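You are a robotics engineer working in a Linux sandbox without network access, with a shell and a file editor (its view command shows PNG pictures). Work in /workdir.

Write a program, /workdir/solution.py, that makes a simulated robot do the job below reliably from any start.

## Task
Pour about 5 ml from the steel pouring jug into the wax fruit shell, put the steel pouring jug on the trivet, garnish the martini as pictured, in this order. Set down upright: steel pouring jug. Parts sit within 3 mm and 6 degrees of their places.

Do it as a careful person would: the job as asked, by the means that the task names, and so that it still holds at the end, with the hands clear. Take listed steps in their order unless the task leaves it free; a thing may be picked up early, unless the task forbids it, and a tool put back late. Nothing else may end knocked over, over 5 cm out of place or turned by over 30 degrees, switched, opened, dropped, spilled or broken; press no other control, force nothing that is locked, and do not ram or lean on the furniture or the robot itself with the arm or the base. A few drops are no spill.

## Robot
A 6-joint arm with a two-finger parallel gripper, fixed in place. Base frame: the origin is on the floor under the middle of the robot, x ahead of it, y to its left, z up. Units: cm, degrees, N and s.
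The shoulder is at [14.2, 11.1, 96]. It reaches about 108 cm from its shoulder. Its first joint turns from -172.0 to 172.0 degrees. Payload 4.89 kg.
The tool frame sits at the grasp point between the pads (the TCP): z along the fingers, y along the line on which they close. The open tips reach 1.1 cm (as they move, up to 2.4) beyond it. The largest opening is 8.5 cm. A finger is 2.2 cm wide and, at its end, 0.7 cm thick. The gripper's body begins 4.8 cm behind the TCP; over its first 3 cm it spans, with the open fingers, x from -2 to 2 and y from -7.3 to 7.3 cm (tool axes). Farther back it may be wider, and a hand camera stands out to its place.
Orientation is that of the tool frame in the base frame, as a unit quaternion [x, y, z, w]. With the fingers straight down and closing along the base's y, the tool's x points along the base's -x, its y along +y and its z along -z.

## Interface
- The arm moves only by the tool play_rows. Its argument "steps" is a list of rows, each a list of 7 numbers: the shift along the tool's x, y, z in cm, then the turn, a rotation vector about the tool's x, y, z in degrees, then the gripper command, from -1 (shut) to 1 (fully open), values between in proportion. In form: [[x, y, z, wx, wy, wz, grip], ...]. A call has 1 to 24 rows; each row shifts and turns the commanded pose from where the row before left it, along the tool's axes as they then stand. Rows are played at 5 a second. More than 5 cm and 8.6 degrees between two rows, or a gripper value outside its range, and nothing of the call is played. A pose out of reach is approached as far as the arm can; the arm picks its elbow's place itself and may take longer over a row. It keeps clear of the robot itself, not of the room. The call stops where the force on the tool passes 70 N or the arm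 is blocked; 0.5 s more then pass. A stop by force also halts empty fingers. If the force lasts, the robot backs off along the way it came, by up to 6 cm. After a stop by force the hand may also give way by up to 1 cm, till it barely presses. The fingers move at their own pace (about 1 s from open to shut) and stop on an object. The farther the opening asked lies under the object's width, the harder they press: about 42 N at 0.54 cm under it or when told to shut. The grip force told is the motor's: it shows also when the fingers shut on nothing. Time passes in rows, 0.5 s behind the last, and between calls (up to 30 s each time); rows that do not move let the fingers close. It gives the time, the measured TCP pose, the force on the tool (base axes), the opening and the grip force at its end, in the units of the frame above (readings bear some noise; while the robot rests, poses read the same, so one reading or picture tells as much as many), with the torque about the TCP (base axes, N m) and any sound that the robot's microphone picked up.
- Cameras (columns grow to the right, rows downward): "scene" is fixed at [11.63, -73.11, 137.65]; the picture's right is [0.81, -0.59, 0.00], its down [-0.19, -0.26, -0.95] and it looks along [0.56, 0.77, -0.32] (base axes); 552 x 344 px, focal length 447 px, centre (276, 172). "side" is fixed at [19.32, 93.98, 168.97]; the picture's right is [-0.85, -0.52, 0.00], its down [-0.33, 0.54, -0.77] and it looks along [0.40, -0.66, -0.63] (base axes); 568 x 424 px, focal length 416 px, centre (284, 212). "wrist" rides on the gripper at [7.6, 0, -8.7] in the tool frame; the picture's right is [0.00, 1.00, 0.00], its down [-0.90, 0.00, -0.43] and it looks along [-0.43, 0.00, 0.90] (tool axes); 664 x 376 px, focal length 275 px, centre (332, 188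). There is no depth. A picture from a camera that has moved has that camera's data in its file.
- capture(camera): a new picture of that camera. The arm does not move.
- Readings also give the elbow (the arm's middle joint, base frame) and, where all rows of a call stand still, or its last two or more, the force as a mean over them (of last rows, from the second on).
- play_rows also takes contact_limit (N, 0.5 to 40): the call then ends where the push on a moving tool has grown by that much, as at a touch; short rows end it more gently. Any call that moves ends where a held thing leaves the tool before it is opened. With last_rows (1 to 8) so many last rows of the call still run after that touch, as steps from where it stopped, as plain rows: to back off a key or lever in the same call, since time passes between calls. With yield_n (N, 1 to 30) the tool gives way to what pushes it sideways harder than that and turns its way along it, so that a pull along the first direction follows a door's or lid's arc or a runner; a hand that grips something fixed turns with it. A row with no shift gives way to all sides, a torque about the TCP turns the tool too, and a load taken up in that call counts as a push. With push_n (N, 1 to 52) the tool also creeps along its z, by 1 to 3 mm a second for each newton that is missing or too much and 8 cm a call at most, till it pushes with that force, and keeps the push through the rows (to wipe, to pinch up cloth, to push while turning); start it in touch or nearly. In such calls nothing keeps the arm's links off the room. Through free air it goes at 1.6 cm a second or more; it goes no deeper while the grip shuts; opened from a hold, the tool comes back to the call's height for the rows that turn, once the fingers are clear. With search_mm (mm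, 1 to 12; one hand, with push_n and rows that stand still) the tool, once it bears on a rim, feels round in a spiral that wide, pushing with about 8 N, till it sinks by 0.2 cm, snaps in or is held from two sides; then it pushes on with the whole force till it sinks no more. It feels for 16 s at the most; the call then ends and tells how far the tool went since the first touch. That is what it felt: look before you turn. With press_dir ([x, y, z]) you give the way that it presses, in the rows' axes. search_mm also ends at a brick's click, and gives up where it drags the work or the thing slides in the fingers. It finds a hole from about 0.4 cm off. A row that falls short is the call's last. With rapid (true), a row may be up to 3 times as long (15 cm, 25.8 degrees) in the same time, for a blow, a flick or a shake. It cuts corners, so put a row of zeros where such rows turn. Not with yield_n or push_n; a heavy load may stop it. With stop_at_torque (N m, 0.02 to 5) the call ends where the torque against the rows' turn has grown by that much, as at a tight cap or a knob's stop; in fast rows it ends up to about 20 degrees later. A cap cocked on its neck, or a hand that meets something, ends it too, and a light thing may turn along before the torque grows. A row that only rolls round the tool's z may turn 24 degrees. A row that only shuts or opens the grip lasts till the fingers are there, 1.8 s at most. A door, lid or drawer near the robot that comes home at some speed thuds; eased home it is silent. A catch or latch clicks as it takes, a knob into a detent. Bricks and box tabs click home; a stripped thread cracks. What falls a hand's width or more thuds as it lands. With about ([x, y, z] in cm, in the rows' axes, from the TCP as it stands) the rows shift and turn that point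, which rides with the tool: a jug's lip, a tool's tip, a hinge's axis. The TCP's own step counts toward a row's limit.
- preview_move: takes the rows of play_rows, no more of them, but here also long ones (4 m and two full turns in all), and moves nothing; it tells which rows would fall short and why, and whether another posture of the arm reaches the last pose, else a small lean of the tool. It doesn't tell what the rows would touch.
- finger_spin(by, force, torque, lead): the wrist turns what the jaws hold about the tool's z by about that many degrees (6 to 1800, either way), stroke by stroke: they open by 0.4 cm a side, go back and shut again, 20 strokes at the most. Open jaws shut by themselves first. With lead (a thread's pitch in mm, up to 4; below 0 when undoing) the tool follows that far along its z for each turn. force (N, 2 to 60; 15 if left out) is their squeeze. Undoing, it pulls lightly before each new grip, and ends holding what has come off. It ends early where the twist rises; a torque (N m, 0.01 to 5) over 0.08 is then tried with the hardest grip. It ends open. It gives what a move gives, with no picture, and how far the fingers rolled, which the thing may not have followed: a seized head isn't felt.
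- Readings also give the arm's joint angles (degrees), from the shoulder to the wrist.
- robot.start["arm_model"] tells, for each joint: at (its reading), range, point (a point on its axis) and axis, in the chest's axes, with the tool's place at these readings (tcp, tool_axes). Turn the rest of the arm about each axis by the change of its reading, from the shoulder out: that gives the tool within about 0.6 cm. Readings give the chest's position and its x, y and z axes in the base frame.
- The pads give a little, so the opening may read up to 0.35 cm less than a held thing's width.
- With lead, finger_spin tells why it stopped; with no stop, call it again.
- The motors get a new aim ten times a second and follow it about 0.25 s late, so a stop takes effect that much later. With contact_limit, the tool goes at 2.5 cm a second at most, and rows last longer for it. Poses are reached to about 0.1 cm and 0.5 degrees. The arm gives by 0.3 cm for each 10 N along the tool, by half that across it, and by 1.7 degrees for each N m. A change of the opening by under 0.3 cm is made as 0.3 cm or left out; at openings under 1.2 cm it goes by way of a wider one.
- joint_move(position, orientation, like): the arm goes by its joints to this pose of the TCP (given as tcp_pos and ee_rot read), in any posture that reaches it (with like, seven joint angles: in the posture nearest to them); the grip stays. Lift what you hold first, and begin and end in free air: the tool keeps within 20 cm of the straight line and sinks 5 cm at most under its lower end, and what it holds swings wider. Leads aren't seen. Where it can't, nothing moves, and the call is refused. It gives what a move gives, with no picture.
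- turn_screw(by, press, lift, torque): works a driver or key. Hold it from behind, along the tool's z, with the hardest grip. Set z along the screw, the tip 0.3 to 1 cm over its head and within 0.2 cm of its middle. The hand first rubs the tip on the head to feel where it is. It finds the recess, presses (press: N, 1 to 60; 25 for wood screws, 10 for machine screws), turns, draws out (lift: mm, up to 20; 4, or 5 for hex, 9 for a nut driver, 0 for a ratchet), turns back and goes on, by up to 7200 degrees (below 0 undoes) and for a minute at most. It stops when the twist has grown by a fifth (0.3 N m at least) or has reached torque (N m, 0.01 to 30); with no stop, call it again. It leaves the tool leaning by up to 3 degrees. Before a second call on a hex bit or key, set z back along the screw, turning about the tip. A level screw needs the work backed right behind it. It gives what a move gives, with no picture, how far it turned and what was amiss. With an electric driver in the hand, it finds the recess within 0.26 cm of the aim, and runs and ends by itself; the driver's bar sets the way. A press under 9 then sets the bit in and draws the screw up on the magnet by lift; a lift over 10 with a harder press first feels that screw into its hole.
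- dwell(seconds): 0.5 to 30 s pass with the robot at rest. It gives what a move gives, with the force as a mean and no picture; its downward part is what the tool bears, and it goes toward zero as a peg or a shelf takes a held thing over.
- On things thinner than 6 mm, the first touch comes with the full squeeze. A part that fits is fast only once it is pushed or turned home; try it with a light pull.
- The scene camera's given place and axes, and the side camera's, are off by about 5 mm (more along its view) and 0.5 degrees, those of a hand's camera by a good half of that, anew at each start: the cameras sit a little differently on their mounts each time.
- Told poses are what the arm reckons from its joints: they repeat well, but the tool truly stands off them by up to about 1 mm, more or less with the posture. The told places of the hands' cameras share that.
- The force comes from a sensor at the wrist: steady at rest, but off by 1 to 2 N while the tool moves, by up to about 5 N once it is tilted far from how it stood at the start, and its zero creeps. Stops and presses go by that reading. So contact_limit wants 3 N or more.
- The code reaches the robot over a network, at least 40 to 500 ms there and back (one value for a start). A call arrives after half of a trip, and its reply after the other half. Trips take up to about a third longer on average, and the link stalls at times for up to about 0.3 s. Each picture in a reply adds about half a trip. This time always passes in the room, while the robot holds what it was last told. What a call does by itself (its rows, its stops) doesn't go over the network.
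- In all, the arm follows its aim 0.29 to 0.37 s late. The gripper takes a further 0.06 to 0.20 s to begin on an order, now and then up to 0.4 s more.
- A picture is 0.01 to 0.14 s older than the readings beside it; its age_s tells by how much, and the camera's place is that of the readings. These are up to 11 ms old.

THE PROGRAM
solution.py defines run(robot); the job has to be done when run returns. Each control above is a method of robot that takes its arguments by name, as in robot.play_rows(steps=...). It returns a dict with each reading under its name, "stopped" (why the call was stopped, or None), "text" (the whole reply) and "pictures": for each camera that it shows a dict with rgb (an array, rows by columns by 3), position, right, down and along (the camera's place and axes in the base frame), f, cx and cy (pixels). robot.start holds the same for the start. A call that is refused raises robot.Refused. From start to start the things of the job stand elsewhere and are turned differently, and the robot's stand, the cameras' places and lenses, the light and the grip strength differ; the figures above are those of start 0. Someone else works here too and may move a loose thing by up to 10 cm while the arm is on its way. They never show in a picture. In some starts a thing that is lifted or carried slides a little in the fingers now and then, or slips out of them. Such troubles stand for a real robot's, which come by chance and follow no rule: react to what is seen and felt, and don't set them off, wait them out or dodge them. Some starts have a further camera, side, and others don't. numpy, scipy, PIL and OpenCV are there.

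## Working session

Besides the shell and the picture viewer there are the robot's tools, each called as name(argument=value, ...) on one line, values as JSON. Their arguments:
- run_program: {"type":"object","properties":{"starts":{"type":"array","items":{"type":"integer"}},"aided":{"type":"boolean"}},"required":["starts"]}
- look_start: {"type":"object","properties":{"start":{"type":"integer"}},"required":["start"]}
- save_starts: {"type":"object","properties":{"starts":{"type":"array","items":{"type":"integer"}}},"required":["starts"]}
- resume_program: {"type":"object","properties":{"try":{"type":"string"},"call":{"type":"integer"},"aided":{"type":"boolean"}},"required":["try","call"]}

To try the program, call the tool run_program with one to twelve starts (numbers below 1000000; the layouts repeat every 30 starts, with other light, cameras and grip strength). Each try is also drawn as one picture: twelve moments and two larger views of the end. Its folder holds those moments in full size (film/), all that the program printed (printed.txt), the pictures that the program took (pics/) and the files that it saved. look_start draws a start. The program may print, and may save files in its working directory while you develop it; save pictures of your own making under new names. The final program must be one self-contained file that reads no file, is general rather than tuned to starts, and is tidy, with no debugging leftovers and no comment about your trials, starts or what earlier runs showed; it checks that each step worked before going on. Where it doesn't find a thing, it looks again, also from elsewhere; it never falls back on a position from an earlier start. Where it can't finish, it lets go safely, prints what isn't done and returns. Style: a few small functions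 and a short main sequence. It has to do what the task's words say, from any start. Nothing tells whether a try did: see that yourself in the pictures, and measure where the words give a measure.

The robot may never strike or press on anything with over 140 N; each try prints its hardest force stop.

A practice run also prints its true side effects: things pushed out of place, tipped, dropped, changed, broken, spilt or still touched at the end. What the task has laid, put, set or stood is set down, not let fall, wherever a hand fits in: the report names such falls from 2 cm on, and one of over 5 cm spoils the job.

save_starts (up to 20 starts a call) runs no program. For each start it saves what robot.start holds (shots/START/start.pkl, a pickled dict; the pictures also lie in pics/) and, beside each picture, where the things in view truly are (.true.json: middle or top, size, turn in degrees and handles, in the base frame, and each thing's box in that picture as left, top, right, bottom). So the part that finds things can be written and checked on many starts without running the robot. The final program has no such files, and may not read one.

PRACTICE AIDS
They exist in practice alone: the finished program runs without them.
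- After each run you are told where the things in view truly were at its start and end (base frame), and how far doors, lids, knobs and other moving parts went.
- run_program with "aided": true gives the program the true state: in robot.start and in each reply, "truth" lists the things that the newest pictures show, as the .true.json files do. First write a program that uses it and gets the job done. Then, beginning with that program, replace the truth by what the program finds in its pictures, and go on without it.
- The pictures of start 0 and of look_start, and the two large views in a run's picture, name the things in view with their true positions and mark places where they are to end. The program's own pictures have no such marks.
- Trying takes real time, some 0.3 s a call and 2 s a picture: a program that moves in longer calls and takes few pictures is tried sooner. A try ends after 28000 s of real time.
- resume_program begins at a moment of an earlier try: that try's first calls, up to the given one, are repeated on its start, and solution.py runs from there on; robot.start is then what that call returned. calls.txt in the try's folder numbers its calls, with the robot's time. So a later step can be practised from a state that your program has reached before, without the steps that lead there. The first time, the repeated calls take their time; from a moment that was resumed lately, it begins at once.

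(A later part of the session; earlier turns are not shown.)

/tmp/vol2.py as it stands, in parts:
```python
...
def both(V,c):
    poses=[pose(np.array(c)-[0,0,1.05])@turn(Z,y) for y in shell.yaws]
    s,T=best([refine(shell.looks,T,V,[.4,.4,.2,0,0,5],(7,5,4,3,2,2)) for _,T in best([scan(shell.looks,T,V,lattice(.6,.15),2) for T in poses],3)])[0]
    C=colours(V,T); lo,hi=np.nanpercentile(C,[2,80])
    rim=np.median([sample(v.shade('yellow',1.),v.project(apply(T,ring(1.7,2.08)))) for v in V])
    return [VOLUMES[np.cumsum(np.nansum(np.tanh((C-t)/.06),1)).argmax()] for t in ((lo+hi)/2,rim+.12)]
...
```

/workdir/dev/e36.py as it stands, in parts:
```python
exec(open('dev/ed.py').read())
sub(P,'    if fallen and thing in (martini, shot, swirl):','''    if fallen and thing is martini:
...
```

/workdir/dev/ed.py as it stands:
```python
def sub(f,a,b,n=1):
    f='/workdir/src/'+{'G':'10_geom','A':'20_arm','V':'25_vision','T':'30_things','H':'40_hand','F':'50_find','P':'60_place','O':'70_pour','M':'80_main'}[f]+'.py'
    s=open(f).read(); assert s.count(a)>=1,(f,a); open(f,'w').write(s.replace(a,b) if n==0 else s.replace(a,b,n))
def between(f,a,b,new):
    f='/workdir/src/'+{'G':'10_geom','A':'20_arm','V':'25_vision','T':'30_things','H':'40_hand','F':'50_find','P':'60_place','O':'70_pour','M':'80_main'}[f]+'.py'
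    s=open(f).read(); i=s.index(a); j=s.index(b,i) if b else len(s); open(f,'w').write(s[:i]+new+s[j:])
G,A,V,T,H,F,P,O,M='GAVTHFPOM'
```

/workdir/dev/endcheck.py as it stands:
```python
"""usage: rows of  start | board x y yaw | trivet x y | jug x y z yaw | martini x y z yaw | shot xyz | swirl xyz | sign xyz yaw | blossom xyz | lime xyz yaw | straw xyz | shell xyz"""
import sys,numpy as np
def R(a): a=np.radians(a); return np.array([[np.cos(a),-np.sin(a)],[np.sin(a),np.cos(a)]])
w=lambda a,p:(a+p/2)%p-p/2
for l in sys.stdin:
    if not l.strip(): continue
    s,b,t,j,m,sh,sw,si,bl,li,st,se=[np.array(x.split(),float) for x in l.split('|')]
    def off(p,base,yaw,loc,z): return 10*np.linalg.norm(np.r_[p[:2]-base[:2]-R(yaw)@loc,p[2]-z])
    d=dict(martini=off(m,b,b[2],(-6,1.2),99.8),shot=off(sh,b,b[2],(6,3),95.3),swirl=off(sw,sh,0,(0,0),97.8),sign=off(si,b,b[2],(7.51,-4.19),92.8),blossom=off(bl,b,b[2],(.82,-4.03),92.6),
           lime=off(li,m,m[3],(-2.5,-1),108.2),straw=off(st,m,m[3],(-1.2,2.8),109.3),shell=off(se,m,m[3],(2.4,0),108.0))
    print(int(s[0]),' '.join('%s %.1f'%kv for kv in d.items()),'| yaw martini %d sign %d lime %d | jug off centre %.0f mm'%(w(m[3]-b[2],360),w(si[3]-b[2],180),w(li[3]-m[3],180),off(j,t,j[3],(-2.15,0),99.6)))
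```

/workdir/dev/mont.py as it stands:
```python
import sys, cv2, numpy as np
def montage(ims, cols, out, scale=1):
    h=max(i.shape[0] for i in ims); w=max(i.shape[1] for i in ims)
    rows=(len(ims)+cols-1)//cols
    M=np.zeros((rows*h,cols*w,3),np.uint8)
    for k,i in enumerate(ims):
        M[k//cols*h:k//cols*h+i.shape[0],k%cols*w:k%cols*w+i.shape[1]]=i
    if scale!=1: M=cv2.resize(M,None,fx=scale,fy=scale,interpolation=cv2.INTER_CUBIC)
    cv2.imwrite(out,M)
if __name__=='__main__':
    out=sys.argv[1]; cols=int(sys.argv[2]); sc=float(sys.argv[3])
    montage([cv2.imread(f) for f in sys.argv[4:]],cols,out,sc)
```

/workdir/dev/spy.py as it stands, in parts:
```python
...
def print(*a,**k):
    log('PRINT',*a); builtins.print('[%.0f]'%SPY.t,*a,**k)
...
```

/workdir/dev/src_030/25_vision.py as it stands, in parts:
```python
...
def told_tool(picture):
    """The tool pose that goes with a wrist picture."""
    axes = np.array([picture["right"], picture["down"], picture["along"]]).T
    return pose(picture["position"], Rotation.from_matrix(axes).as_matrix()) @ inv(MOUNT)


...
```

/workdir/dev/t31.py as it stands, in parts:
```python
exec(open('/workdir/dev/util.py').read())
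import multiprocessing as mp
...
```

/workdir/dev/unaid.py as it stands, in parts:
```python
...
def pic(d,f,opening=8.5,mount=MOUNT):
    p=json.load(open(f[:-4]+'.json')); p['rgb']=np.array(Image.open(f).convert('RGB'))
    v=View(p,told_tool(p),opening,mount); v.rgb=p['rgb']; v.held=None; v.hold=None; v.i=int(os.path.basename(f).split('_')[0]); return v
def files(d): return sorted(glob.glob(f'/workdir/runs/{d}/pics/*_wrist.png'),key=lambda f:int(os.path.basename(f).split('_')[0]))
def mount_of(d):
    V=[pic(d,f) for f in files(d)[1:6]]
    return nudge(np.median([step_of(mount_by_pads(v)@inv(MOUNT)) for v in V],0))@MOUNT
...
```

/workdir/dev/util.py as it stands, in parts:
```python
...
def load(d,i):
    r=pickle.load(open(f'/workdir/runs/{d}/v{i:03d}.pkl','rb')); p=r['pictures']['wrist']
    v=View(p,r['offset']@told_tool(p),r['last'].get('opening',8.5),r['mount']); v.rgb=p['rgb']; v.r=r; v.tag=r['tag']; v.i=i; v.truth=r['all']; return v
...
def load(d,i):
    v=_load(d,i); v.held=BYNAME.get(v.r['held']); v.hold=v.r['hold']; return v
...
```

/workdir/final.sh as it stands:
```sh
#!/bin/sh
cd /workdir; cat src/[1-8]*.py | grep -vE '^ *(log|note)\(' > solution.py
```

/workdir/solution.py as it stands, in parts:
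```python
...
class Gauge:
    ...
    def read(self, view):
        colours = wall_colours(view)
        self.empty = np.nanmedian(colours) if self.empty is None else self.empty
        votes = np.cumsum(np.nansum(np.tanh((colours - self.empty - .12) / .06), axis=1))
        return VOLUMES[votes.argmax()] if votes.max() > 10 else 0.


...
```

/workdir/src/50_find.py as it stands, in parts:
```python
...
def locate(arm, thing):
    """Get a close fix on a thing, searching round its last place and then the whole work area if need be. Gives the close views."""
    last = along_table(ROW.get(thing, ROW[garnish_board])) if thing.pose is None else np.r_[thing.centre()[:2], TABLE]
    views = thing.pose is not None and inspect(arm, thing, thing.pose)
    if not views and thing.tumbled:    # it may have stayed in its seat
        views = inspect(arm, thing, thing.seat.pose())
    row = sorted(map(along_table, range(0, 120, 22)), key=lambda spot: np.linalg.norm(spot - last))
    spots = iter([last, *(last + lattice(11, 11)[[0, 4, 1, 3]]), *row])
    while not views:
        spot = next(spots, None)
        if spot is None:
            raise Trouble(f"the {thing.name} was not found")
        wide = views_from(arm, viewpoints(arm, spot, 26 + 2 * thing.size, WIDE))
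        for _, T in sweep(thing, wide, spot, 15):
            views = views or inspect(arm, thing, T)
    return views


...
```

```bash
cd /workdir && python - <<'E'
import glob,re,collections,numpy as np
S=collections.defaultdict(list)
for f in glob.glob('runs/029_*/log.txt')+glob.glob('runs/028_*/log.txt')+glob.glob('runs/025_*/log.txt'):
    last=None
    for l in open(f):
        m=re.search(r'inspect (.*?) ([01]\.\d\d) ',l)
        if m: last=(m[1],float(m[2]))
        m=re.search(r'seated (.*?) \[',l)
        if m and last and last[0]==m[1]: S[m[1]].append(last[1])
for k,v in S.items(): print(k,len(v),np.round(np.percentile(v,[0,10,50,100]),2))
E
grep -n "Thing(" src/30_things.py | head -20; grep -n "sunk" src/30_things.py
```

```text
steel pouring jug 28 [0.45 0.49 0.55 0.69]
martini candle 37 [0.52 0.54 0.63 0.74]
shot glass candle 26 [0.33 0.34 0.44 0.66]
wax cream swirl 26 [0.34 0.44 0.72 0.9 ]
wax jasmine blossom 29 [0.35 0.39 0.54 0.72]
name sign 24 [0.39 0.47 0.66 0.79]
striped wax straw 24 [0.36 0.41 0.54 0.67]
wax lime slice 22 [0.5  0.52 0.62 0.71]
wax fruit shell 23 [0.37 0.41 0.45 0.64]
120:jug = Thing(
125:shell = Thing(
130:trivet = Thing("trivet", [cone(9, 9, 0, TRIVET_TOP)], (0, 0, TRIVET_TOP), [("steel", [lathe((8.9, .9), (8.9, TRIVET_TOP))])], slack=(0, 0, 0), size=9)
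131:board = Thing(
135:martini = Thing(
142:shot = Thing(
149:swirl = Thing(
153:blossom = Thing(
161:sign = Thing(
166:lime = Thing(
171:straw = Thing(
176:garnish_board = Thing(
179:leaflet = Thing(
182:workshop = Thing(  # the fittings round the work, from the trivet's place
19:    sunk: float = 0.            # how much of its foot a slot may hide
158:    slack=(3, 3, 8), sunk=1.1,
164:    yaws=range(0, 180, 12), falls=[turn(X, 90)], slack=(2, 2, 5), sunk=1., size=2.5, margin=-.03,
169:    yaws=range(0, 180, 15), falls=[turn(X, 90)], rolls=ALL_ROUND, slack=(2, 0, 5), sunk=.7, margin=0.,
174:    falls=[turn(Y, 90)], rolls=(0, 180), slack=(3, 3, 0), sunk=1.2, margin=0.,
216:    for base, top in ((garnish_board, GARNISH_TOP - thing.sunk), (board, BOARD_TOP), (trivet, TRIVET_TOP)) if thing.seat else ():
```

```bash
cd /workdir && python - <<'E'
exec(open('dev/ed.py').read())
sub(F,"    if not views and thing.tumbled:    # it may have stayed in its seat\n","    if not views and thing.tumbled and thing in (blossom, straw, lime, shell):    # it may have stayed in its seat, and these show well there\n")
E
./final.sh && python -c "import solution" && diff keep/final_b.py solution.py; cp solution.py keep/final_c.py; md5sum solution.py; awk '{ if (length($0)>160) print FILENAME": "FNR": "length($0) }' solution.py
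```

```text
437c437
<     tumbled: bool = False       # whether it may be head down: it has left the fingers, or they have missed it
---
>     tumbled: bool = False       # whether it has slipped from the fingers, or they have missed it
879a880,881
>     if not views and thing.tumbled and thing in (blossom, straw, lime, shell):    # it may have stayed in its seat, and these show well there
>         views = inspect(arm, thing, thing.seat.pose())
b9529d92971cc750e3d712aafe4f95ae  solution.py
```

run_program(starts=[141,142,143,144,145,146])

```text
start 141: the program ran to its end; ended at 850 s after 531 calls; force stops 0; side effects: none; picture: runs/034_start141/film.png
truly, at the start (base frame, cm): steel pouring jug middle [62.3, -13.6, 97.8], turned 112.0 degrees; wax fruit shell middle [62.2, -0.2, 91.1], turned -84.0 degrees; trivet top [86.5, -34.5, 91.8], turned -90.0 degrees; serving board middle [65.5, 19.2, 90.9], turned 78.0 degrees; martini candle middle [71.5, 54.5, 99.9], turned -90.0 degrees; shot glass candle middle [76.4, 44.6, 95.6], turned 2.0 degrees; wax cream swirl middle [69.9, 46.1, 92.4], turned 1.0 degrees; name sign middle [57.5, 42.5, 92.4], turned -90.0 degrees; wax jasmine blossom middle [63.2, 36.7, 92.0], turned 97.0 degrees; wax lime slice middle [59.0, 58.0, 92.4], turned -90.0 degrees; striped wax straw middle [74.5, 40.5, 94.2], turned -90.0 degrees
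truly, at the end (base frame, cm): steel pouring jug middle [84.4, -34.3, 99.6], turned -2.0 degrees; wax fruit shell middle [63.4, 15.8, 108.0], turned -7.0 degrees; trivet top [86.5, -34.5, 91.8], turned -90.0 degrees; serving board middle [65.5, 19.1, 90.9], turned 78.0 degrees; martini candle middle [63.0, 13.4, 99.8], turned 80.0 degrees; shot glass candle middle [63.8, 25.6, 95.3], turned -25.0 degrees; wax cream swirl middle [63.7, 25.6, 97.8], turned -31.0 degrees; name sign middle [71.1, 25.6, 92.8], turned -102.0 degrees; wax jasmine blossom middle [69.6, 19.0, 92.6], turned 78.0 degrees; wax lime slice middle [63.6, 10.7, 108.2], turned -99.0 degrees; striped wax straw middle [60.0, 12.7, 109.3], turned -85.0 degrees
truly, parts that move: kitchen scale tare button slides from 0 (shut) to 2 (open) mm: -0 at the start, -0 to -0 on the way, -0 at the end; hot plate dial turns from 0 (shut) to 240 (open) degrees: 0 at the start, 0 to 0 on the way, 0 at the end
Done.

start 142: the program ran to its end; ended at 965 s after 491 calls; force stops 0; side effects: none; picture: runs/034_start142/film.png
truly, at the start (base frame, cm): steel pouring jug middle [65.1, -4.1, 97.8], turned 155.0 degrees; wax fruit shell middle [58.8, 10.0, 91.1], turned -104.0 degrees; trivet top [81.5, -24.5, 91.8], turned -90.0 degrees; serving board middle [58.9, 27.9, 90.9], turned -139.0 degrees; martini candle middle [64.0, 63.3, 99.9], turned -175.0 degrees; shot glass candle middle [59.7, 50.6, 95.6], turned 125.0 degrees; wax cream swirl middle [54.3, 59.2, 92.4], turned 132.0 degrees; name sign middle [52.7, 49.6, 92.4], turned -92.0 degrees; wax jasmine blossom middle [46.3, 58.8, 91.0], turned -79.0 degrees; wax lime slice middle [54.7, 65.0, 92.4], turned -92.0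 degrees; striped wax straw middle [69.6, 47.0, 94.2], turned -92.0 degrees
truly, at the end (base frame, cm): steel pouring jug middle [79.6, -25.5, 99.6], turned 30.0 degrees; wax fruit shell middle [62.3, 29.5, 108.0], turned -148.0 degrees; trivet top [81.5, -24.5, 91.8], turned -90.0 degrees; serving board middle [58.9, 27.9, 90.9], turned -139.0 degrees; martini candle middle [64.3, 30.9, 99.8], turned -140.0 degrees; shot glass candle middle [56.4, 21.7, 95.3], turned 107.0 degrees; wax cream swirl middle [56.4, 21.6, 97.8], turned 121.0 degrees; name sign middle [50.5, 26.2, 92.8], turned -139.0 degrees; wax jasmine blossom middle [55.7, 30.4, 92.6], turned 42.0 degrees; wax lime slice middle [65.6, 33.3, 108.2], turned -142.0 degrees; striped wax straw middle [67.0, 29.5, 109.3], turned -113.0 degrees
truly, parts that move: kitchen scale tare button slides from 0 (shut) to 2 (open) mm: -0 at the start, -0 to -0 on the way, -0 at the end; hot plate dial turns from 0 (shut) to 240 (open) degrees: 0 at the start, 0 to 0 on the way, 0 at the end; thermometer needle turns from -45 (shut) to 225 (open) degrees: 0 at the start, 0 to 0 on the way, 0 at the end
Done.

start 143: the program ran to its end; ended at 1028 s after 567 calls; force stops 0; side effects: none; picture: runs/034_start143/film.png
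truly, at the start (base frame, cm): steel pouring jug middle [46.3, -5.1, 97.8], turned 142.0 degrees; wax fruit shell middle [48.6, 10.2, 91.1], turned -132.0 degrees; trivet top [71.5, -24.5, 91.8], turned -90.0 degrees; serving board middle [47.5, 35.5, 90.9], turned 168.0 degrees; martini candle middle [54.4, 70.3, 99.9], turned -13.0 degrees; shot glass candle middle [48.4, 50.8, 95.6], turned -116.0 degrees; wax cream swirl middle [38.3, 65.0, 91.8], turned 166.0 degrees; name sign middle [42.9, 53.4, 92.4], turned -90.0 degrees; wax jasmine blossom middle [37.2, 58.9, 91.0], turned -106.0 degrees; wax lime slice middle [44.3, 68.9, 92.4], turned -90.0 degrees; striped wax straw middle [59.9, 51.5, 94.2], turned -90.0 degrees; waxy teaspoon middle [72.1, 7.5, 90.7], turned -1.0 degrees
truly, at the end (base frame, cm): steel pouring jug middle [69.4, -24.8, 99.6], turned 14.0 degrees; wax fruit shell middle [50.7, 33.5, 108.0], turned -53.0 degrees; trivet top [71.5, -24.5, 91.8], turned -90.0 degrees; serving board middle [47.5, 35.4, 90.9], turned 168.0 degrees; martini candle middle [53.1, 33.0, 99.8], turned 169.0 degrees; shot glass candle middle [41.0, 33.8, 95.3], turned -128.0 degrees; wax cream swirl middle [41.1, 33.8, 97.8], turned 120.0 degrees; name sign middle [41.1, 41.1, 92.8], turned -12.0 degrees; wax jasmine blossom middle [47.6, 39.6, 92.6], turned -13.0 degrees; wax lime slice middle [55.8, 33.6, 108.2], turned 171.0 degrees; striped wax straw middle [53.8, 30.0, 109.3], turned -114.0 degrees; martini leaflet middle [76.9, 36.8, 103.3], turned -88.0 degrees
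truly, parts that move: hot plate dial turns from 0 (shut) to 240 (open) degrees: 0 at the start, 0 to 0 on the way, 0 at the end; kitchen scale tare button slides from 0 (shut) to 2 (open) mm: -0 at the start, -0 to -0 on the way, -0 at the end; garland stem turns from 0 (shut) to 70 (open) degrees: 0 at the start, 0 to 0.6 on the way, 0.6 at the end
Done.

start 144: the program ran to its end; ended at 852 s after 518 calls; force stops 0; side effects: none; picture: runs/034_start144/film.png
truly, at the start (base frame, cm): steel pouring jug middle [52.4, -21.6, 97.8], turned -9.0 degrees; wax fruit shell middle [52.4, -8.6, 91.1], turned -108.0 degrees; trivet top [71.5, -39.5, 91.8], turned -90.0 degrees; serving board middle [47.9, 15.3, 90.9], turned 112.0 degrees; martini candle middle [55.4, 44.9, 99.9], turned 81.0 degrees; shot glass candle middle [46.8, 35.4, 95.6], turned 99.0 degrees; wax cream swirl middle [44.5, 57.4, 91.7], turned 116.0 degrees; name sign middle [42.5, 37.5, 92.4], turned -90.0 degrees; wax jasmine blossom middle [37.1, 41.1, 91.0], turned -88.0 degrees; wax lime slice middle [44.0, 53.0, 92.4], turned -90.0 degrees; striped wax straw middle [59.5, 35.5, 94.2], turned -90.0 degrees
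truly, at the end (base frame, cm): steel pouring jug middle [69.6, -40.6, 99.6], turned 29.0 degrees; wax fruit shell middle [48.0, 11.7, 108.0], turned 115.0 degrees; trivet top [71.5, -39.5, 91.8], turned -90.0 degrees; serving board middle [47.8, 15.3, 90.9], turned 112.0 degrees; martini candle middle [48.9, 9.4, 99.8], turned 112.0 degrees; shot glass candle middle [42.8, 19.8, 95.3], turned 108.0 degrees; wax cream swirl middle [42.9, 19.7, 97.8], turned 75.0 degrees; name sign middle [48.8, 23.9, 92.8], turned -68.0 degrees; wax jasmine blossom middle [51.1, 17.5, 92.6], turned -69.0 degrees; wax lime slice middle [50.7, 7.4, 108.2], turned 113.0 degrees; striped wax straw middle [46.8, 7.3, 109.3], turned -97.0 degrees; martini leaflet middle [74.6, 21.8, 103.3], turned -91.0 degrees; garnish board middle [51.0, 43.9, 90.7], turned -90.0 degrees
truly, parts that move: kitchen scale tare button slides from 0 (shut) to 2 (open) mm: -0 at the start, -0 to -0 on the way, -0 at the end; hot plate dial turns from 0 (shut) to 240 (open) degrees: 0 at the start, 0 to 0 on the way, 0 at the end
Done.

start 145: the program ran to its end; ended at 1334 s after 601 calls; force stops 0; side effects: mt glass broken; picture: runs/034_start145/film.png
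truly, at the start (base frame, cm): steel pouring jug middle [58.4, -4.1, 97.8], turned -54.0 degrees; wax fruit shell middle [57.1, 9.2, 91.1], turned -81.0 degrees; trivet top [76.5, -24.5, 91.8], turned -90.0 degrees; serving board middle [53.3, 28.4, 90.9], turned -75.0 degrees; martini candle middle [59.4, 69.3, 99.9], turned 78.0 degrees; shot glass candle middle [65.3, 42.5, 92.1], turned -165.0 degrees; wax cream swirl middle [64.3, 54.2, 92.4], turned 67.0 degrees; name sign middle [47.5, 52.5, 92.4], turned -90.0 degrees; wax jasmine blossom middle [43.9, 66.3, 91.5], turned -119.0 degrees; wax lime slice middle [49.0, 68.0, 92.4], turned -90.0 degrees; striped wax straw middle [64.5, 50.5, 94.2], turned -90.0 degrees
truly, at the end (base frame, cm): steel pouring jug middle [75.0, -26.0, 99.6], turned 47.0 degrees; wax fruit shell middle [57.1, 9.2, 91.1], turned -81.0 degrees; trivet top [76.5, -24.5, 91.8], turned -90.0 degrees; serving board middle [53.3, 28.4, 90.9], turned -75.0 degrees; martini candle middle [813.8, -463.5, -6005.3], turned 64.0 degrees; shot glass candle middle [49.4, -12.6, 94.2], turned 72.0 degrees; wax cream swirl middle [64.3, 54.2, 92.4], turned 67.0 degrees; name sign middle [47.5, 52.5, 92.4], turned -90.0 degrees; wax jasmine blossom middle [43.9, 66.3, 91.5], turned -119.0 degrees; wax lime slice middle [49.0, 67.8, 92.4], turned -90.0 degrees; striped wax straw middle [64.5, 50.5, 94.2], turned -90.0 degrees
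truly, parts that move: hot plate dial turns from 0 (shut) to 240 (open) degrees: 0 at the start, 0 to 0 on the way, 0 at the end; kitchen scale tare button slides from 0 (shut) to 2 (open) mm: -0 at the start, -0 to -0 on the way, -0 at the end; garland stem turns from 0 (shut) to 70 (open) degrees: 0 at the start, 0 to 0 on the way, 0 at the end
the martini candle has slipped in the fingers
the martini candle was not found
the martini candle was not found
the martini candle was not found
the martini candle was not found
Not done: placing the martini candle, placing the shot glass candle, placing the wax cream swirl, placing the wax jasmine blossom, placing the name sign, placing the striped wax straw, placing the wax lime slice, placing the wax fruit shell

start 146: the program ran to its end; ended at 1235 s after 658 calls; force stops 0; side effects: none; picture: runs/034_start146/film.png
truly, at the start (base frame, cm): steel pouring jug middle [57.5, -8.7, 97.8], turned -12.0 degrees; wax fruit shell middle [54.7, 5.5, 91.1], turned -95.0 degrees; trivet top [76.5, -29.5, 91.8], turned -90.0 degrees; serving board middle [55.0, 22.8, 90.9], turned -75.0 degrees; martini candle middle [60.5, 63.6, 99.9], turned 73.0 degrees; shot glass candle middle [65.2, 35.7, 92.0], turned -179.0 degrees; wax cream swirl middle [50.5, 40.6, 91.7], turned -119.0 degrees; name sign middle [47.5, 47.5, 92.4], turned -90.0 degrees; wax jasmine blossom middle [41.7, 63.8, 91.0], turned 70.0 degrees; wax lime slice middle [49.0, 63.0, 92.4], turned -90.0 degrees; striped wax straw middle [64.5, 45.5, 94.2], turned -90.0 degrees
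truly, at the end (base frame, cm): steel pouring jug middle [75.0, -31.0, 99.6], turned 45.0 degrees; wax fruit shell middle [55.0, 26.4, 108.0], turned -78.0 degrees; trivet top [76.5, -29.5, 91.8], turned -90.0 degrees; serving board middle [54.9, 22.7, 90.9], turned -74.0 degrees; martini candle middle [54.4, 28.8, 99.8], turned -75.0 degrees; shot glass candle middle [59.4, 17.7, 95.3], turned -67.0 degrees; wax cream swirl middle [59.4, 17.7, 97.8], turned 165.0 degrees; name sign middle [52.9, 14.3, 92.8], turned -74.0 degrees; wax jasmine blossom middle [51.3, 20.8, 92.6], turned -75.0 degrees; wax lime slice middle [52.8, 30.9, 108.2], turned 103.0 degrees; striped wax straw middle [56.9, 30.7, 109.3], turned -91.0 degrees
truly, parts that move: kitchen scale tare button slides from 0 (shut) to 2 (open) mm: -0 at the start, -0 to -0 on the way, -0 at the end; hot plate dial turns from 0 (shut) to 240 (open) degrees: 0 at the start, 0 to 0 on the way, 0 at the end; garland stem turns from 0 (shut) to 70 (open) degrees: 0.6 at the start, 0.6 to 0.6 on the way, 0.6 at the end
Done.
```

```bash
cd /workdir; grep -n "" runs/034_start145/calls.txt | sed -n '170,300p' | cut -c1-220; ls runs/034_start145/pics | wc -l
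```

```text
170:170 399.4 s capture
171:171 401.9 s play_rows
172:172 402.2 s capture
173:173 404.1 s play_rows
174:174 404.3 s capture
175:175 406.8 s play_rows
176:176 408.0 s play_rows
177:177 412.2 s play_rows
178:178 413.8 s play_rows
179:179 416.1 s play_rows
180:180 417.6 s play_rows
181:181 417.9 s capture
182:182 419.6 s play_rows
183:183 419.9 s capture
184:184 421.6 s play_rows
185:185 421.9 s capture
186:186 426.6 s play_rows
187:187 426.9 s capture
188:188 429.2 s play_rows
189:189 429.5 s capture
190:190 433.1 s play_rows
191:191 433.4 s capture
192:192 435.9 s play_rows
193:193 436.2 s capture
194:194 437.6 s dwell
195:195 440.2 s dwell
196:196 441.7 s dwell
197:197 443.4 s dwell
198:198 445.4 s dwell
199:199 447.2 s dwell
200:200 449.5 s dwell
201:201 455.1 s play_rows
202:202 455.4 s capture
203:203 457.1 s play_rows
204:204 457.3 s capture
205:205 459.0 s play_rows
206:206 459.3 s capture
207:207 464.1 s play_rows
208:208 464.4 s capture
209:209 466.0 s play_rows
210:210 466.3 s capture
211:211 467.8 s play_rows
212:212 468.0 s capture
213:213 470.7 s play_rows
214:214 475.5 s play_rows
215:215 475.7 s capture
216:216 478.2 s play_rows
217:217 478.5 s capture
218:218 481.3 s play_rows
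219:219 483.4 s play_rows
220:220 485.2 s play_rows
221:221 485.5 s capture
222:222 487.0 s play_rows
223:223 492.7 s play_rows
224:224 494.5 s play_rows
225:225 495.9 s play_rows
226:226 496.2 s capture
227:227 498.3 s play_rows
228:228 498.6 s capture
229:229 500.3 s play_rows
230:230 500.6 s capture
231:231 502.3 s play_rows
232:232 503.5 s play_rows
233:233 507.3 s play_rows
234:234 508.9 s play_rows
235:235 510.6 s play_rows
236:236 516.6 s play_rows
237:237 516.9 s capture
238:238 519.5 s play_rows
239:239 519.9 s capture
240:240 521.5 s play_rows
241:241 521.8 s capture
242:242 525.4 s play_rows
243:243 528.4 s play_rows
244:244 528.7 s capture
245:245 531.2 s play_rows
246:246 531.5 s capture
247:247 533.0 s play_rows
248:248 533.2 s capture
249:249 537.1 s play_rows
250:250 538.8 s play_rows
251:251 540.5 s play_rows
252:252 540.8 s capture
253:253 546.9 s play_rows
254:254 552.5 s play_rows
255:255 552.8 s capture
256:256 555.3 s play_rows
257:257 555.6 s capture
258:258 557.5 s play_rows
259:259 557.8 s capture
260:260 558.7 s capture
261:261 564.8 s play_rows
262:262 570.5 s play_rows
263:263 574.8 s play_rows
264:264 580.6 s play_rows
265:265 584.6 s play_rows
266:266 586.1 s play_rows
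267:267 588.2 s play_rows
268:268 590.7 s play_rows
269:269 591.0 s capture
270:270 592.9 s play_rows
271:271 593.2 s capture
272:272 594.9 s play_rows
273:273 595.2 s capture
274:274 598.4 s play_rows
275:275 598.8 s capture
276:276 600.6 s play_rows
277:277 601.0 s capture
278:278 602.9 s play_rows
279:279 603.2 s capture
280:280 614.4 s play_rows
281:281 614.7 s capture
282:282 616.6 s play_rows
283:283 616.9 s capture
284:284 618.8 s play_rows
285:285 619.1 s capture
286:286 629.2 s play_rows
287:287 629.4 s capture
288:288 631.3 s play_rows
289:289 631.6 s capture
290:290 633.5 s play_rows
291:291 633.8 s capture
292:292 642.4 s play_rows
293:293 642.6 s capture
294:294 644.7 s play_rows
295:295 645.0 s capture
296:296 646.9 s play_rows
297:297 647.2 s capture
298:298 656.9 s play_rows
299:299 657.2 s capture
300:300 659.1 s play_rows
548
```

View /workdir/runs/034_start145/film.png

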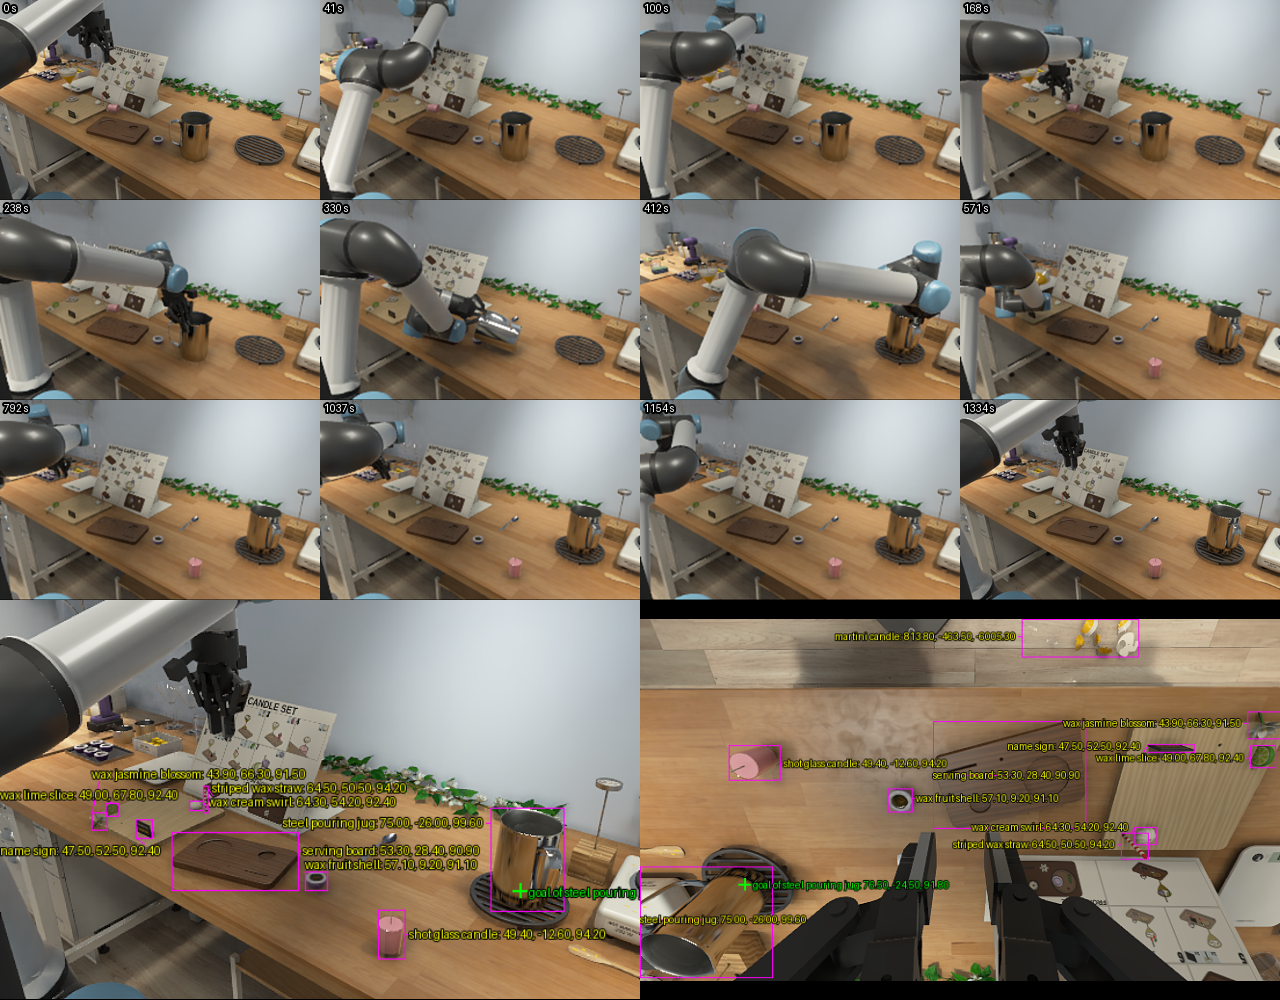

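```bash
cd /workdir && ls runs/034_start145/pics | sed -n '150,200p' | tr '\n' ' '; echo; python dev/endcheck.py <<'E'
141|65.5 19.1 78|86.5 -34.5|84.4 -34.3 99.6 -2|63.0 13.4 99.8 80|63.8 25.6 95.3|63.7 25.6 97.8|71.1 25.6 92.8 -102|69.6 19.0 92.6|63.6 10.7 108.2 -99|60.0 12.7 109.3|63.4 15.8 108.0
142|58.9 27.9 -139|81.5 -24.5|79.6 -25.5 99.6 30|64.3 30.9 99.8 -140|56.4 21.7 95.3|56.4 21.6 97.8|50.5 26.2 92.8 -139|55.7 30.4 92.6|65.6 33.3 108.2 -142|67.0 29.5 109.3|62.3 29.5 108.0
143|47.5 35.4 168|71.5 -24.5|69.4 -24.8 99.6 14|53.1 33.0 99.8 169|41.0 33.8 95.3|41.1 33.8 97.8|41.1 41.1 92.8 -12|47.6 39.6 92.6|55.8 33.6 108.2 171|53.8 30.0 109.3|50.7 33.5 108.0
144|47.8 15.3 112|71.5 -39.5|69.6 -40.6 99.6 29|48.9 9.4 99.8 112|42.8 19.8 95.3|42.9 19.7 97.8|48.8 23.9 92.8 -68|51.1 17.5 92.6|50.7 7.4 108.2 113|46.8 7.3 109.3|48.0 11.7 108.0
146|54.9 22.7 -74|76.5 -29.5|75.0 -31.0 99.6 45|54.4 28.8 99.8 -75|59.4 17.7 95.3|59.4 17.7 97.8|52.9 14.3 92.8 -74|51.3 20.8 92.6|52.8 30.9 108.2 103|56.9 30.7 109.3|55.0 26.4 108.0
E
cat /tmp/vol3.py
```

```text
195_wrist.png 199_wrist.json 199_wrist.png 201_wrist.json 201_wrist.png 203_wrist.json 203_wrist.png 205_wrist.json 205_wrist.png 213_wrist.json 213_wrist.png 215_wrist.json 215_wrist.png 217_wrist.json 217_wrist.png 219_wrist.json 219_wrist.png 221_wrist.json 221_wrist.png 223_wrist.json 223_wrist.png 226_wrist.json 226_wrist.png 235_wrist.json 235_wrist.png 237_wrist.json 237_wrist.png 240_wrist.json 240_wrist.png 242_wrist.json 242_wrist.png 244_wrist.json 244_wrist.png 246_wrist.json 246_wrist.png 249_wrist.json 249_wrist.png 251_wrist.json 251_wrist.png 256_wrist.json 256_wrist.png 261_wrist.json 261_wrist.png 263_wrist.json 263_wrist.png 265_wrist.json 265_wrist.png 273_wrist.json 273_wrist.png 275_wrist.json 275_wrist.png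 
141 martini 1.1 shot 0.1 swirl 1.0 sign 0.6 blossom 0.7 lime 0.8 straw 0.3 shell 0.4 | yaw martini 2 sign 0 lime 1 | jug off centre 1 mm
142 martini 0.9 shot 0.6 swirl 1.0 sign 0.7 blossom 0.6 lime 0.4 straw 0.3 shell 2.2 | yaw martini -1 sign 0 lime -2 | jug off centre 1 mm
143 martini 0.3 shot 0.9 swirl 1.0 sign 0.8 blossom 1.1 lime 1.1 straw 0.6 shell 0.6 | yaw martini 1 sign 0 lime 2 | jug off centre 2 mm
144 martini 1.2 shot 0.7 swirl 1.4 sign 1.0 blossom 1.5 lime 0.9 straw 0.8 shell 0.7 | yaw martini 0 sign 0 lime 1 | jug off centre 1 mm
146 martini 0.0 shot 0.7 swirl 0.0 sign 0.5 blossom 0.5 lime 0.6 straw 1.1 shell 0.8 | yaw martini -1 sign 0 lime -2 | jug off centre 0 mm
src=open('/tmp/vol2.py').read().split("if __name__")[0]; exec(src)
E={129:(51.3,19.5),130:(46.7,31.5),131:(55.4,25.0),132:(51.4,38.6),133:(52.5,37.4),134:(59.8,22.8),136:(66.2,23.8),137:(45.4,34.7),138:(56.4,25.2),139:(56.0,23.7),140:(55.8,26.5)}
for k,c in E.items():
    d=f'033_start{k}'; m=mount_of(d); print(k,'%.1f ml'%both([pic(d,f,5.4,m) for f in files(d)[-3:]],(*c,108.))[1],end='; ')
print()
d='033_start135'; fs=files(d); print(len(fs))
for n,f in enumerate(fs):
    if n>len(fs)-125: p=json.load(open(f[:-4]+'.json')); print(os.path.basename(f)[:-10],told_tool(p)[:3,3].round(0).astype(int),end=' ')
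```

```bash
cd /workdir && cat > /tmp/vol4.py <<'E'
src=open('/tmp/vol2.py').read().split("if __name__")[0]; exec(src)
E={141:(63.4,15.8),142:(62.3,29.5),143:(50.7,33.5),144:(48.0,11.7),146:(55.0,26.4)}
for k,c in E.items():
    d=f'034_start{k}'; m=mount_of(d); print(k,'%.1f ml'%both([pic(d,f,5.4,m) for f in files(d)[-3:]],(*c,108.))[1],end='; ',flush=True)
E
timeout 100 python /tmp/vol4.py; echo
python - <<'E'
exec(open('/workdir/dev/util.py').read())
d='/workdir/runs/034_start145/pics/'
fs=sorted(glob.glob(d+'*_wrist.png')); 
sel=[f for f in fs if 236<=int(os.path.basename(f)[:3])<=290]
ims=[]
for f in sel[:16]:
    p=json.load(open(f[:-4]+'.json')); T=told_tool(p); print(os.path.basename(f),T[:3,3].round(1),T[:3,2].round(2),T[:3,0].round(2))
    im=cv2.resize(cv2.imread(f)[::-1,::-1].copy(),(415,235)); cv2.putText(im,os.path.basename(f)[:3],(5,20),0,.7,(0,255,255),2); ims.append(im)
while len(ims)%4: ims.append(0*ims[0])
cv2.imwrite('/tmp/m145.png',np.vstack([np.hstack(ims[i:i+4]) for i in range(0,len(ims),4)]))
E
```

```text
141 5.4 ml; 142 4.9 ml; 143 5.2 ml; 144 4.5 ml; 146 4.5 ml; 
237_wrist.png [ 55.1  59.5 114.6] [ 0.34  0.32 -0.88] [-0.    0.94  0.34]
240_wrist.png [ 47.3  65.8 110.5] [ 0.34  0.32 -0.88] [-0.    0.94  0.34]
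242_wrist.png [ 67.7  47.4 100. ] [ 0.45  0.14 -0.88] [-0.81  0.47 -0.34]
244_wrist.png [ 66.8  39.4 101. ] [ 0.45  0.14 -0.88] [-0.81  0.47 -0.34]
246_wrist.png [62.5 35.1 95.4] [ 0.45  0.14 -0.88] [-0.81  0.47 -0.34]
249_wrist.png [58.  41.7 97.3] [ 0.15  0.32 -0.94] [ 0.38 -0.89 -0.24]
251_wrist.png [64.2 41.8 96.9] [ 0.15  0.32 -0.94] [ 0.38 -0.89 -0.24]
256_wrist.png [64.7 42.9 95.6] [ 0.14  0.36 -0.92] [ 0.37 -0.88 -0.28]
261_wrist.png [47.9 -6.4 95.7] [-0.83 -0.48 -0.31] [-0.27 -0.15  0.95]
263_wrist.png [ 54.  -16.8  95.7] [-0.82 -0.48 -0.31] [-0.27 -0.15  0.95]
265_wrist.png [ 50.4 -11.9  96.1] [-0.82 -0.48 -0.31] [-0.27 -0.15  0.95]
273_wrist.png [ 61.1  71.4 118.4] [-0.01  0.57 -0.82] [-1.   -0.    0.01]
275_wrist.png [ 65.4  62.  115.6] [-0.    0.57 -0.82] [-1. -0. -0.]
277_wrist.png [ 60.9  56.1 107.8] [ 0.    0.57 -0.82] [-1.  0. -0.]
280_wrist.png [ 60.2  61.1 104. ] [ 0.58  0.67 -0.47] [-0.31 -0.35 -0.88]
282_wrist.png [ 51.2  68.9 104. ] [ 0.58  0.67 -0.47] [-0.31 -0.35 -0.88]
```

View /tmp/m145.png

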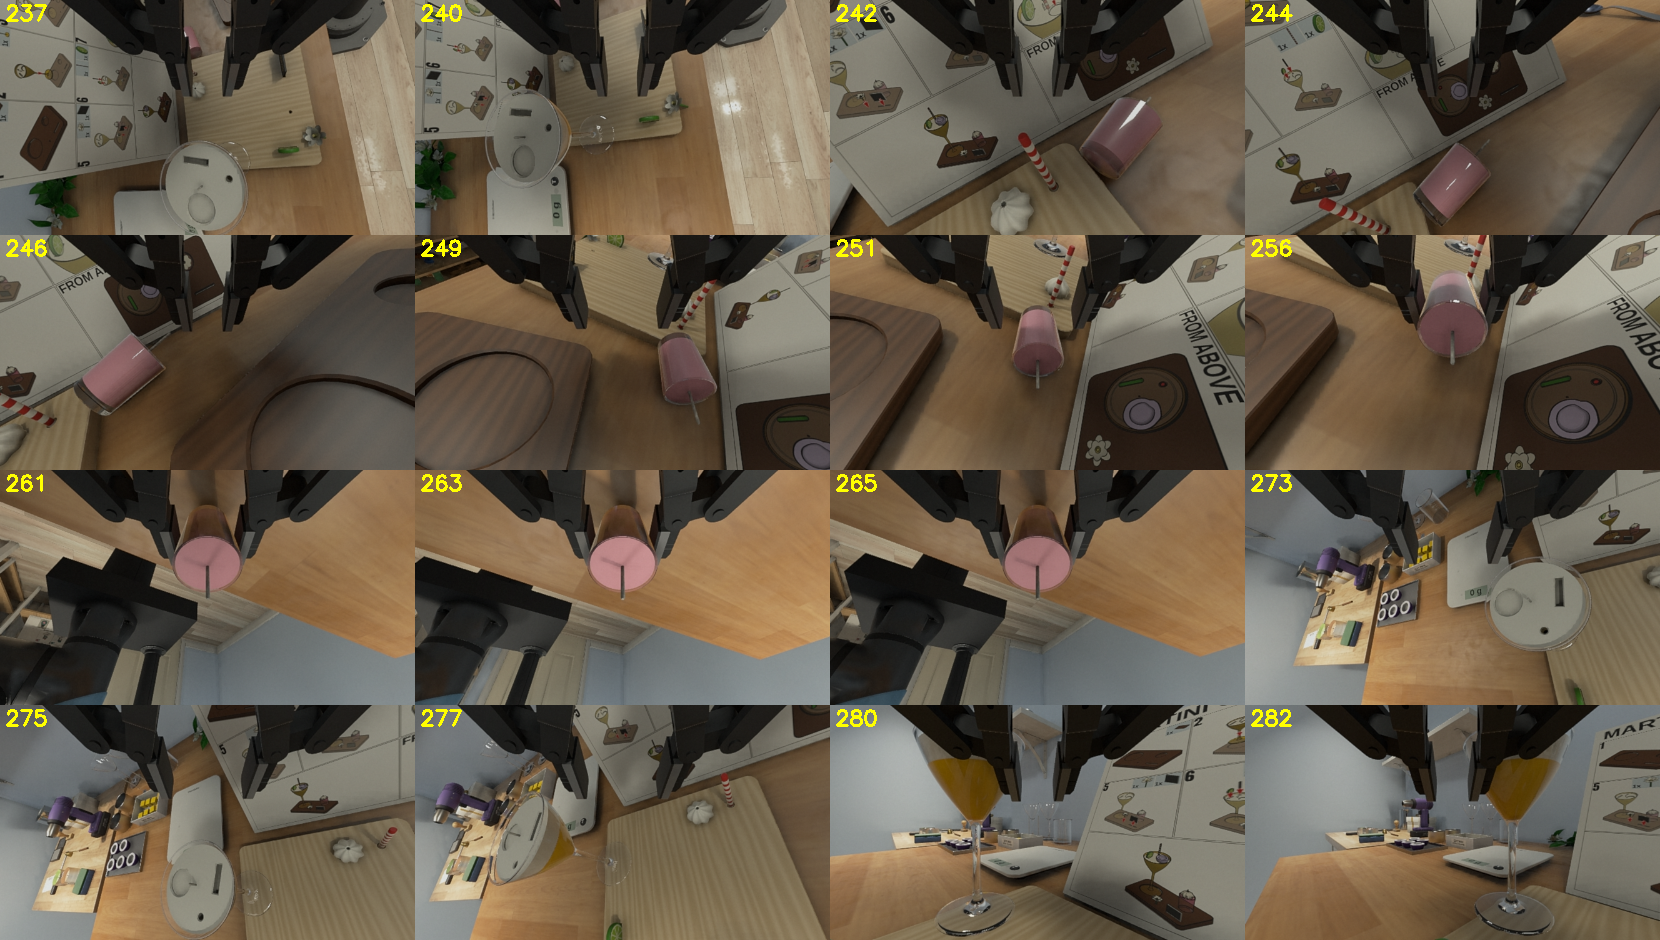

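```bash
cd /workdir && python - <<'E'
exec(open('/workdir/dev/util.py').read())
d='/workdir/runs/034_start145/pics/'
fs=sorted(glob.glob(d+'*_wrist.png')); 
sel=[f for f in fs if 283<=int(os.path.basename(f)[:3])<=330]
ims=[]
for f in sel[:8]:
    p=json.load(open(f[:-4]+'.json')); T=told_tool(p); print(os.path.basename(f),T[:3,3].round(1),T[:3,2].round(2),T[:3,0].round(2))
    im=cv2.resize(cv2.imread(f),(498,282)); cv2.putText(im,os.path.basename(f)[:3],(5,20),0,.7,(0,255,255),2); ims.append(im)
ff=sorted(glob.glob('/workdir/runs/034_start145/film/*')); print([os.path.basename(f) for f in ff])
cv2.imwrite('/tmp/m145b.png',np.vstack([np.hstack(ims[i:i+4]) for i in range(0,len(ims),4)]))
E
sed -n '/^martini = Thing/,/^shot/p' src/30_things.py; grep -n "martini.grips\|martini" src/30_things.py
```

```text
284_wrist.png [ 55.1  64.3 100.8] [ 0.58  0.67 -0.47] [-0.31 -0.35 -0.88]
289_wrist.png [ 58.9  68.6 100.2] [ 0.58  0.67 -0.47] [-0.31 -0.35 -0.88]
292_wrist.png [ 47.   36.  103.8] [-0.23 -0.85 -0.47] [ 0.12  0.46 -0.88]
294_wrist.png [ 58.6  32.8 103.8] [-0.23 -0.85 -0.47] [ 0.12  0.46 -0.88]
296_wrist.png [ 53.1  35.3 100.5] [-0.23 -0.85 -0.48] [ 0.12  0.46 -0.88]
297_wrist.png [ 53.1  35.3 100.5] [-0.23 -0.85 -0.47] [ 0.12  0.46 -0.88]
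307_wrist.png [ 48.5  69.3 112.9] [ 0.32  0.56 -0.76] [-0.38 -0.66 -0.64]
309_wrist.png [ 57.5  65.9 118.1] [ 0.32  0.56 -0.76] [-0.38 -0.66 -0.65]
['00_0s.png', '01_41s.png', '02_100s.png', '03_168s.png', '04_238s.png', '05_330s.png', '06_412s.png', '07_571s.png', '08_792s.png', '09_1037s.png', '10_1154s.png', '11_1334s.png']
martini = Thing(
    "martini candle",
    [cone(3.7, 3.7, 0, .4), cone(.4, .4, 0, 9), cone(.7, 3.8, 8.7, 13.5), cone(3.8, 4.85, 13.5, 16.4), cone(.1, .1, 16, 17.1)], (0, 0, 14),
    [("pale", [ring(4.5, MARTINI_TOP)]), LIME_SLOT, STRAW_HOLE, ("±dark", [ring(1.6, MARTINI_TOP - .04, (2.4, 0))]),
     ("_yellow", [lathe((.7, 9), (3.87, 13.8))])],
    MARTINI_BOWL, MARTINI_FOOT, range(0, 360, 10), [turn(Y, 86)], play=(.03, .02, .03, .2, 1, .2), size=5,
    grips=grips((0, 0, 6), .76, ALL_ROUND, (-56, -62, -68, 70, 80, 90), 1.5, ideal=-64))
shot = Thing(
135:martini = Thing(
136:    "martini candle",
187:martini.seat = Seat(board, shift(-6, 1.2, BOARD_TOP), .58, 360, 3, ("dark", [ring(3.8, BOARD_TOP - .15, (-6, 1.2), 64)]), 3.7)
192:straw.seat = Seat(martini, shift(-1.2, 2.8, MARTINI_TOP), 1.9, look=STRAW_HOLE)
193:lime.seat = Seat(martini, shift(-2.5, -1, MARTINI_TOP) @ turn(Z, 90), .7, 180, look=LIME_SLOT)
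194:shell.seat = Seat(martini, shift(2.4, 0, MARTINI_TOP), .3, 360, .2)
195:GARNISH = [martini, shot, swirl, blossom, sign, straw, lime, shell]
```

View /tmp/m145b.png

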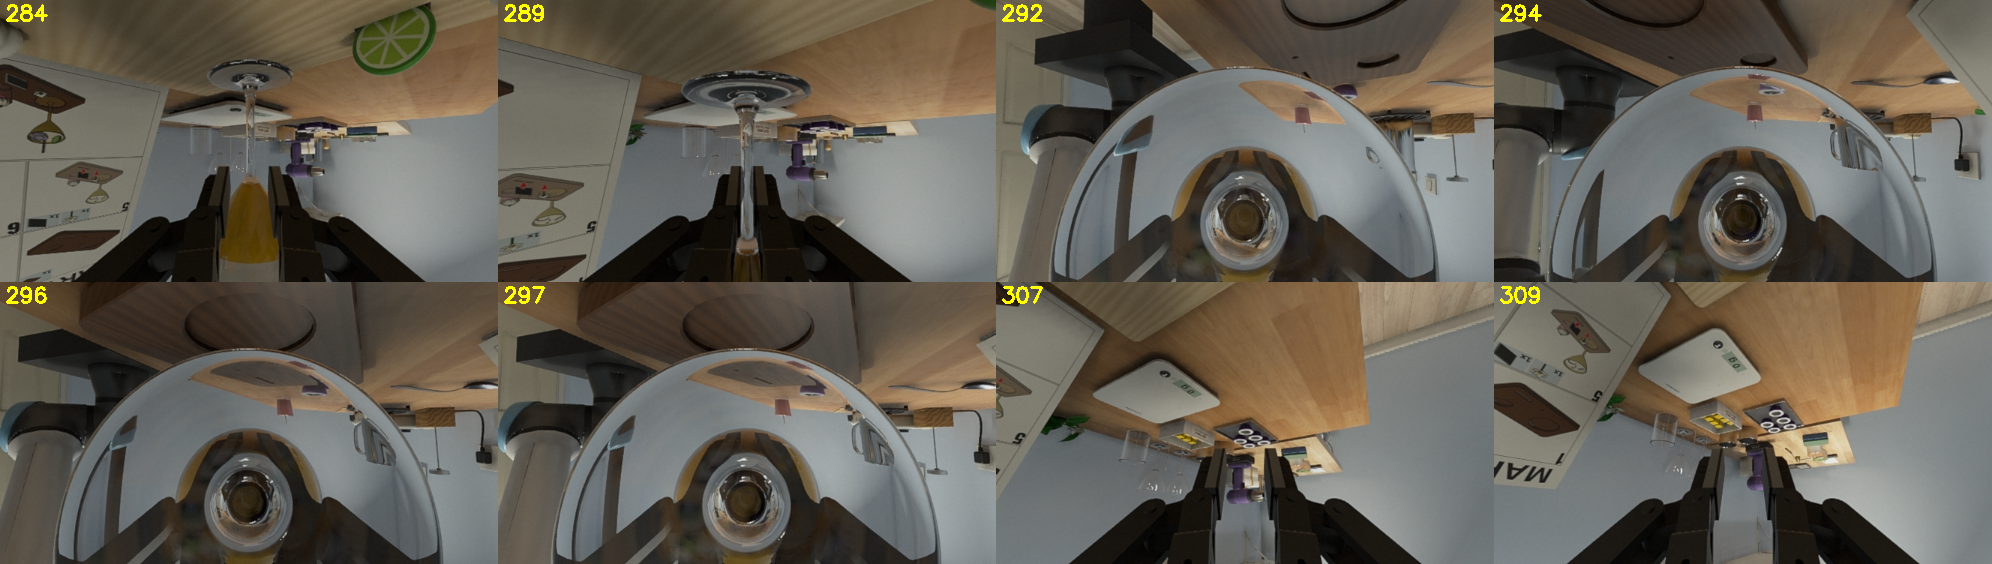

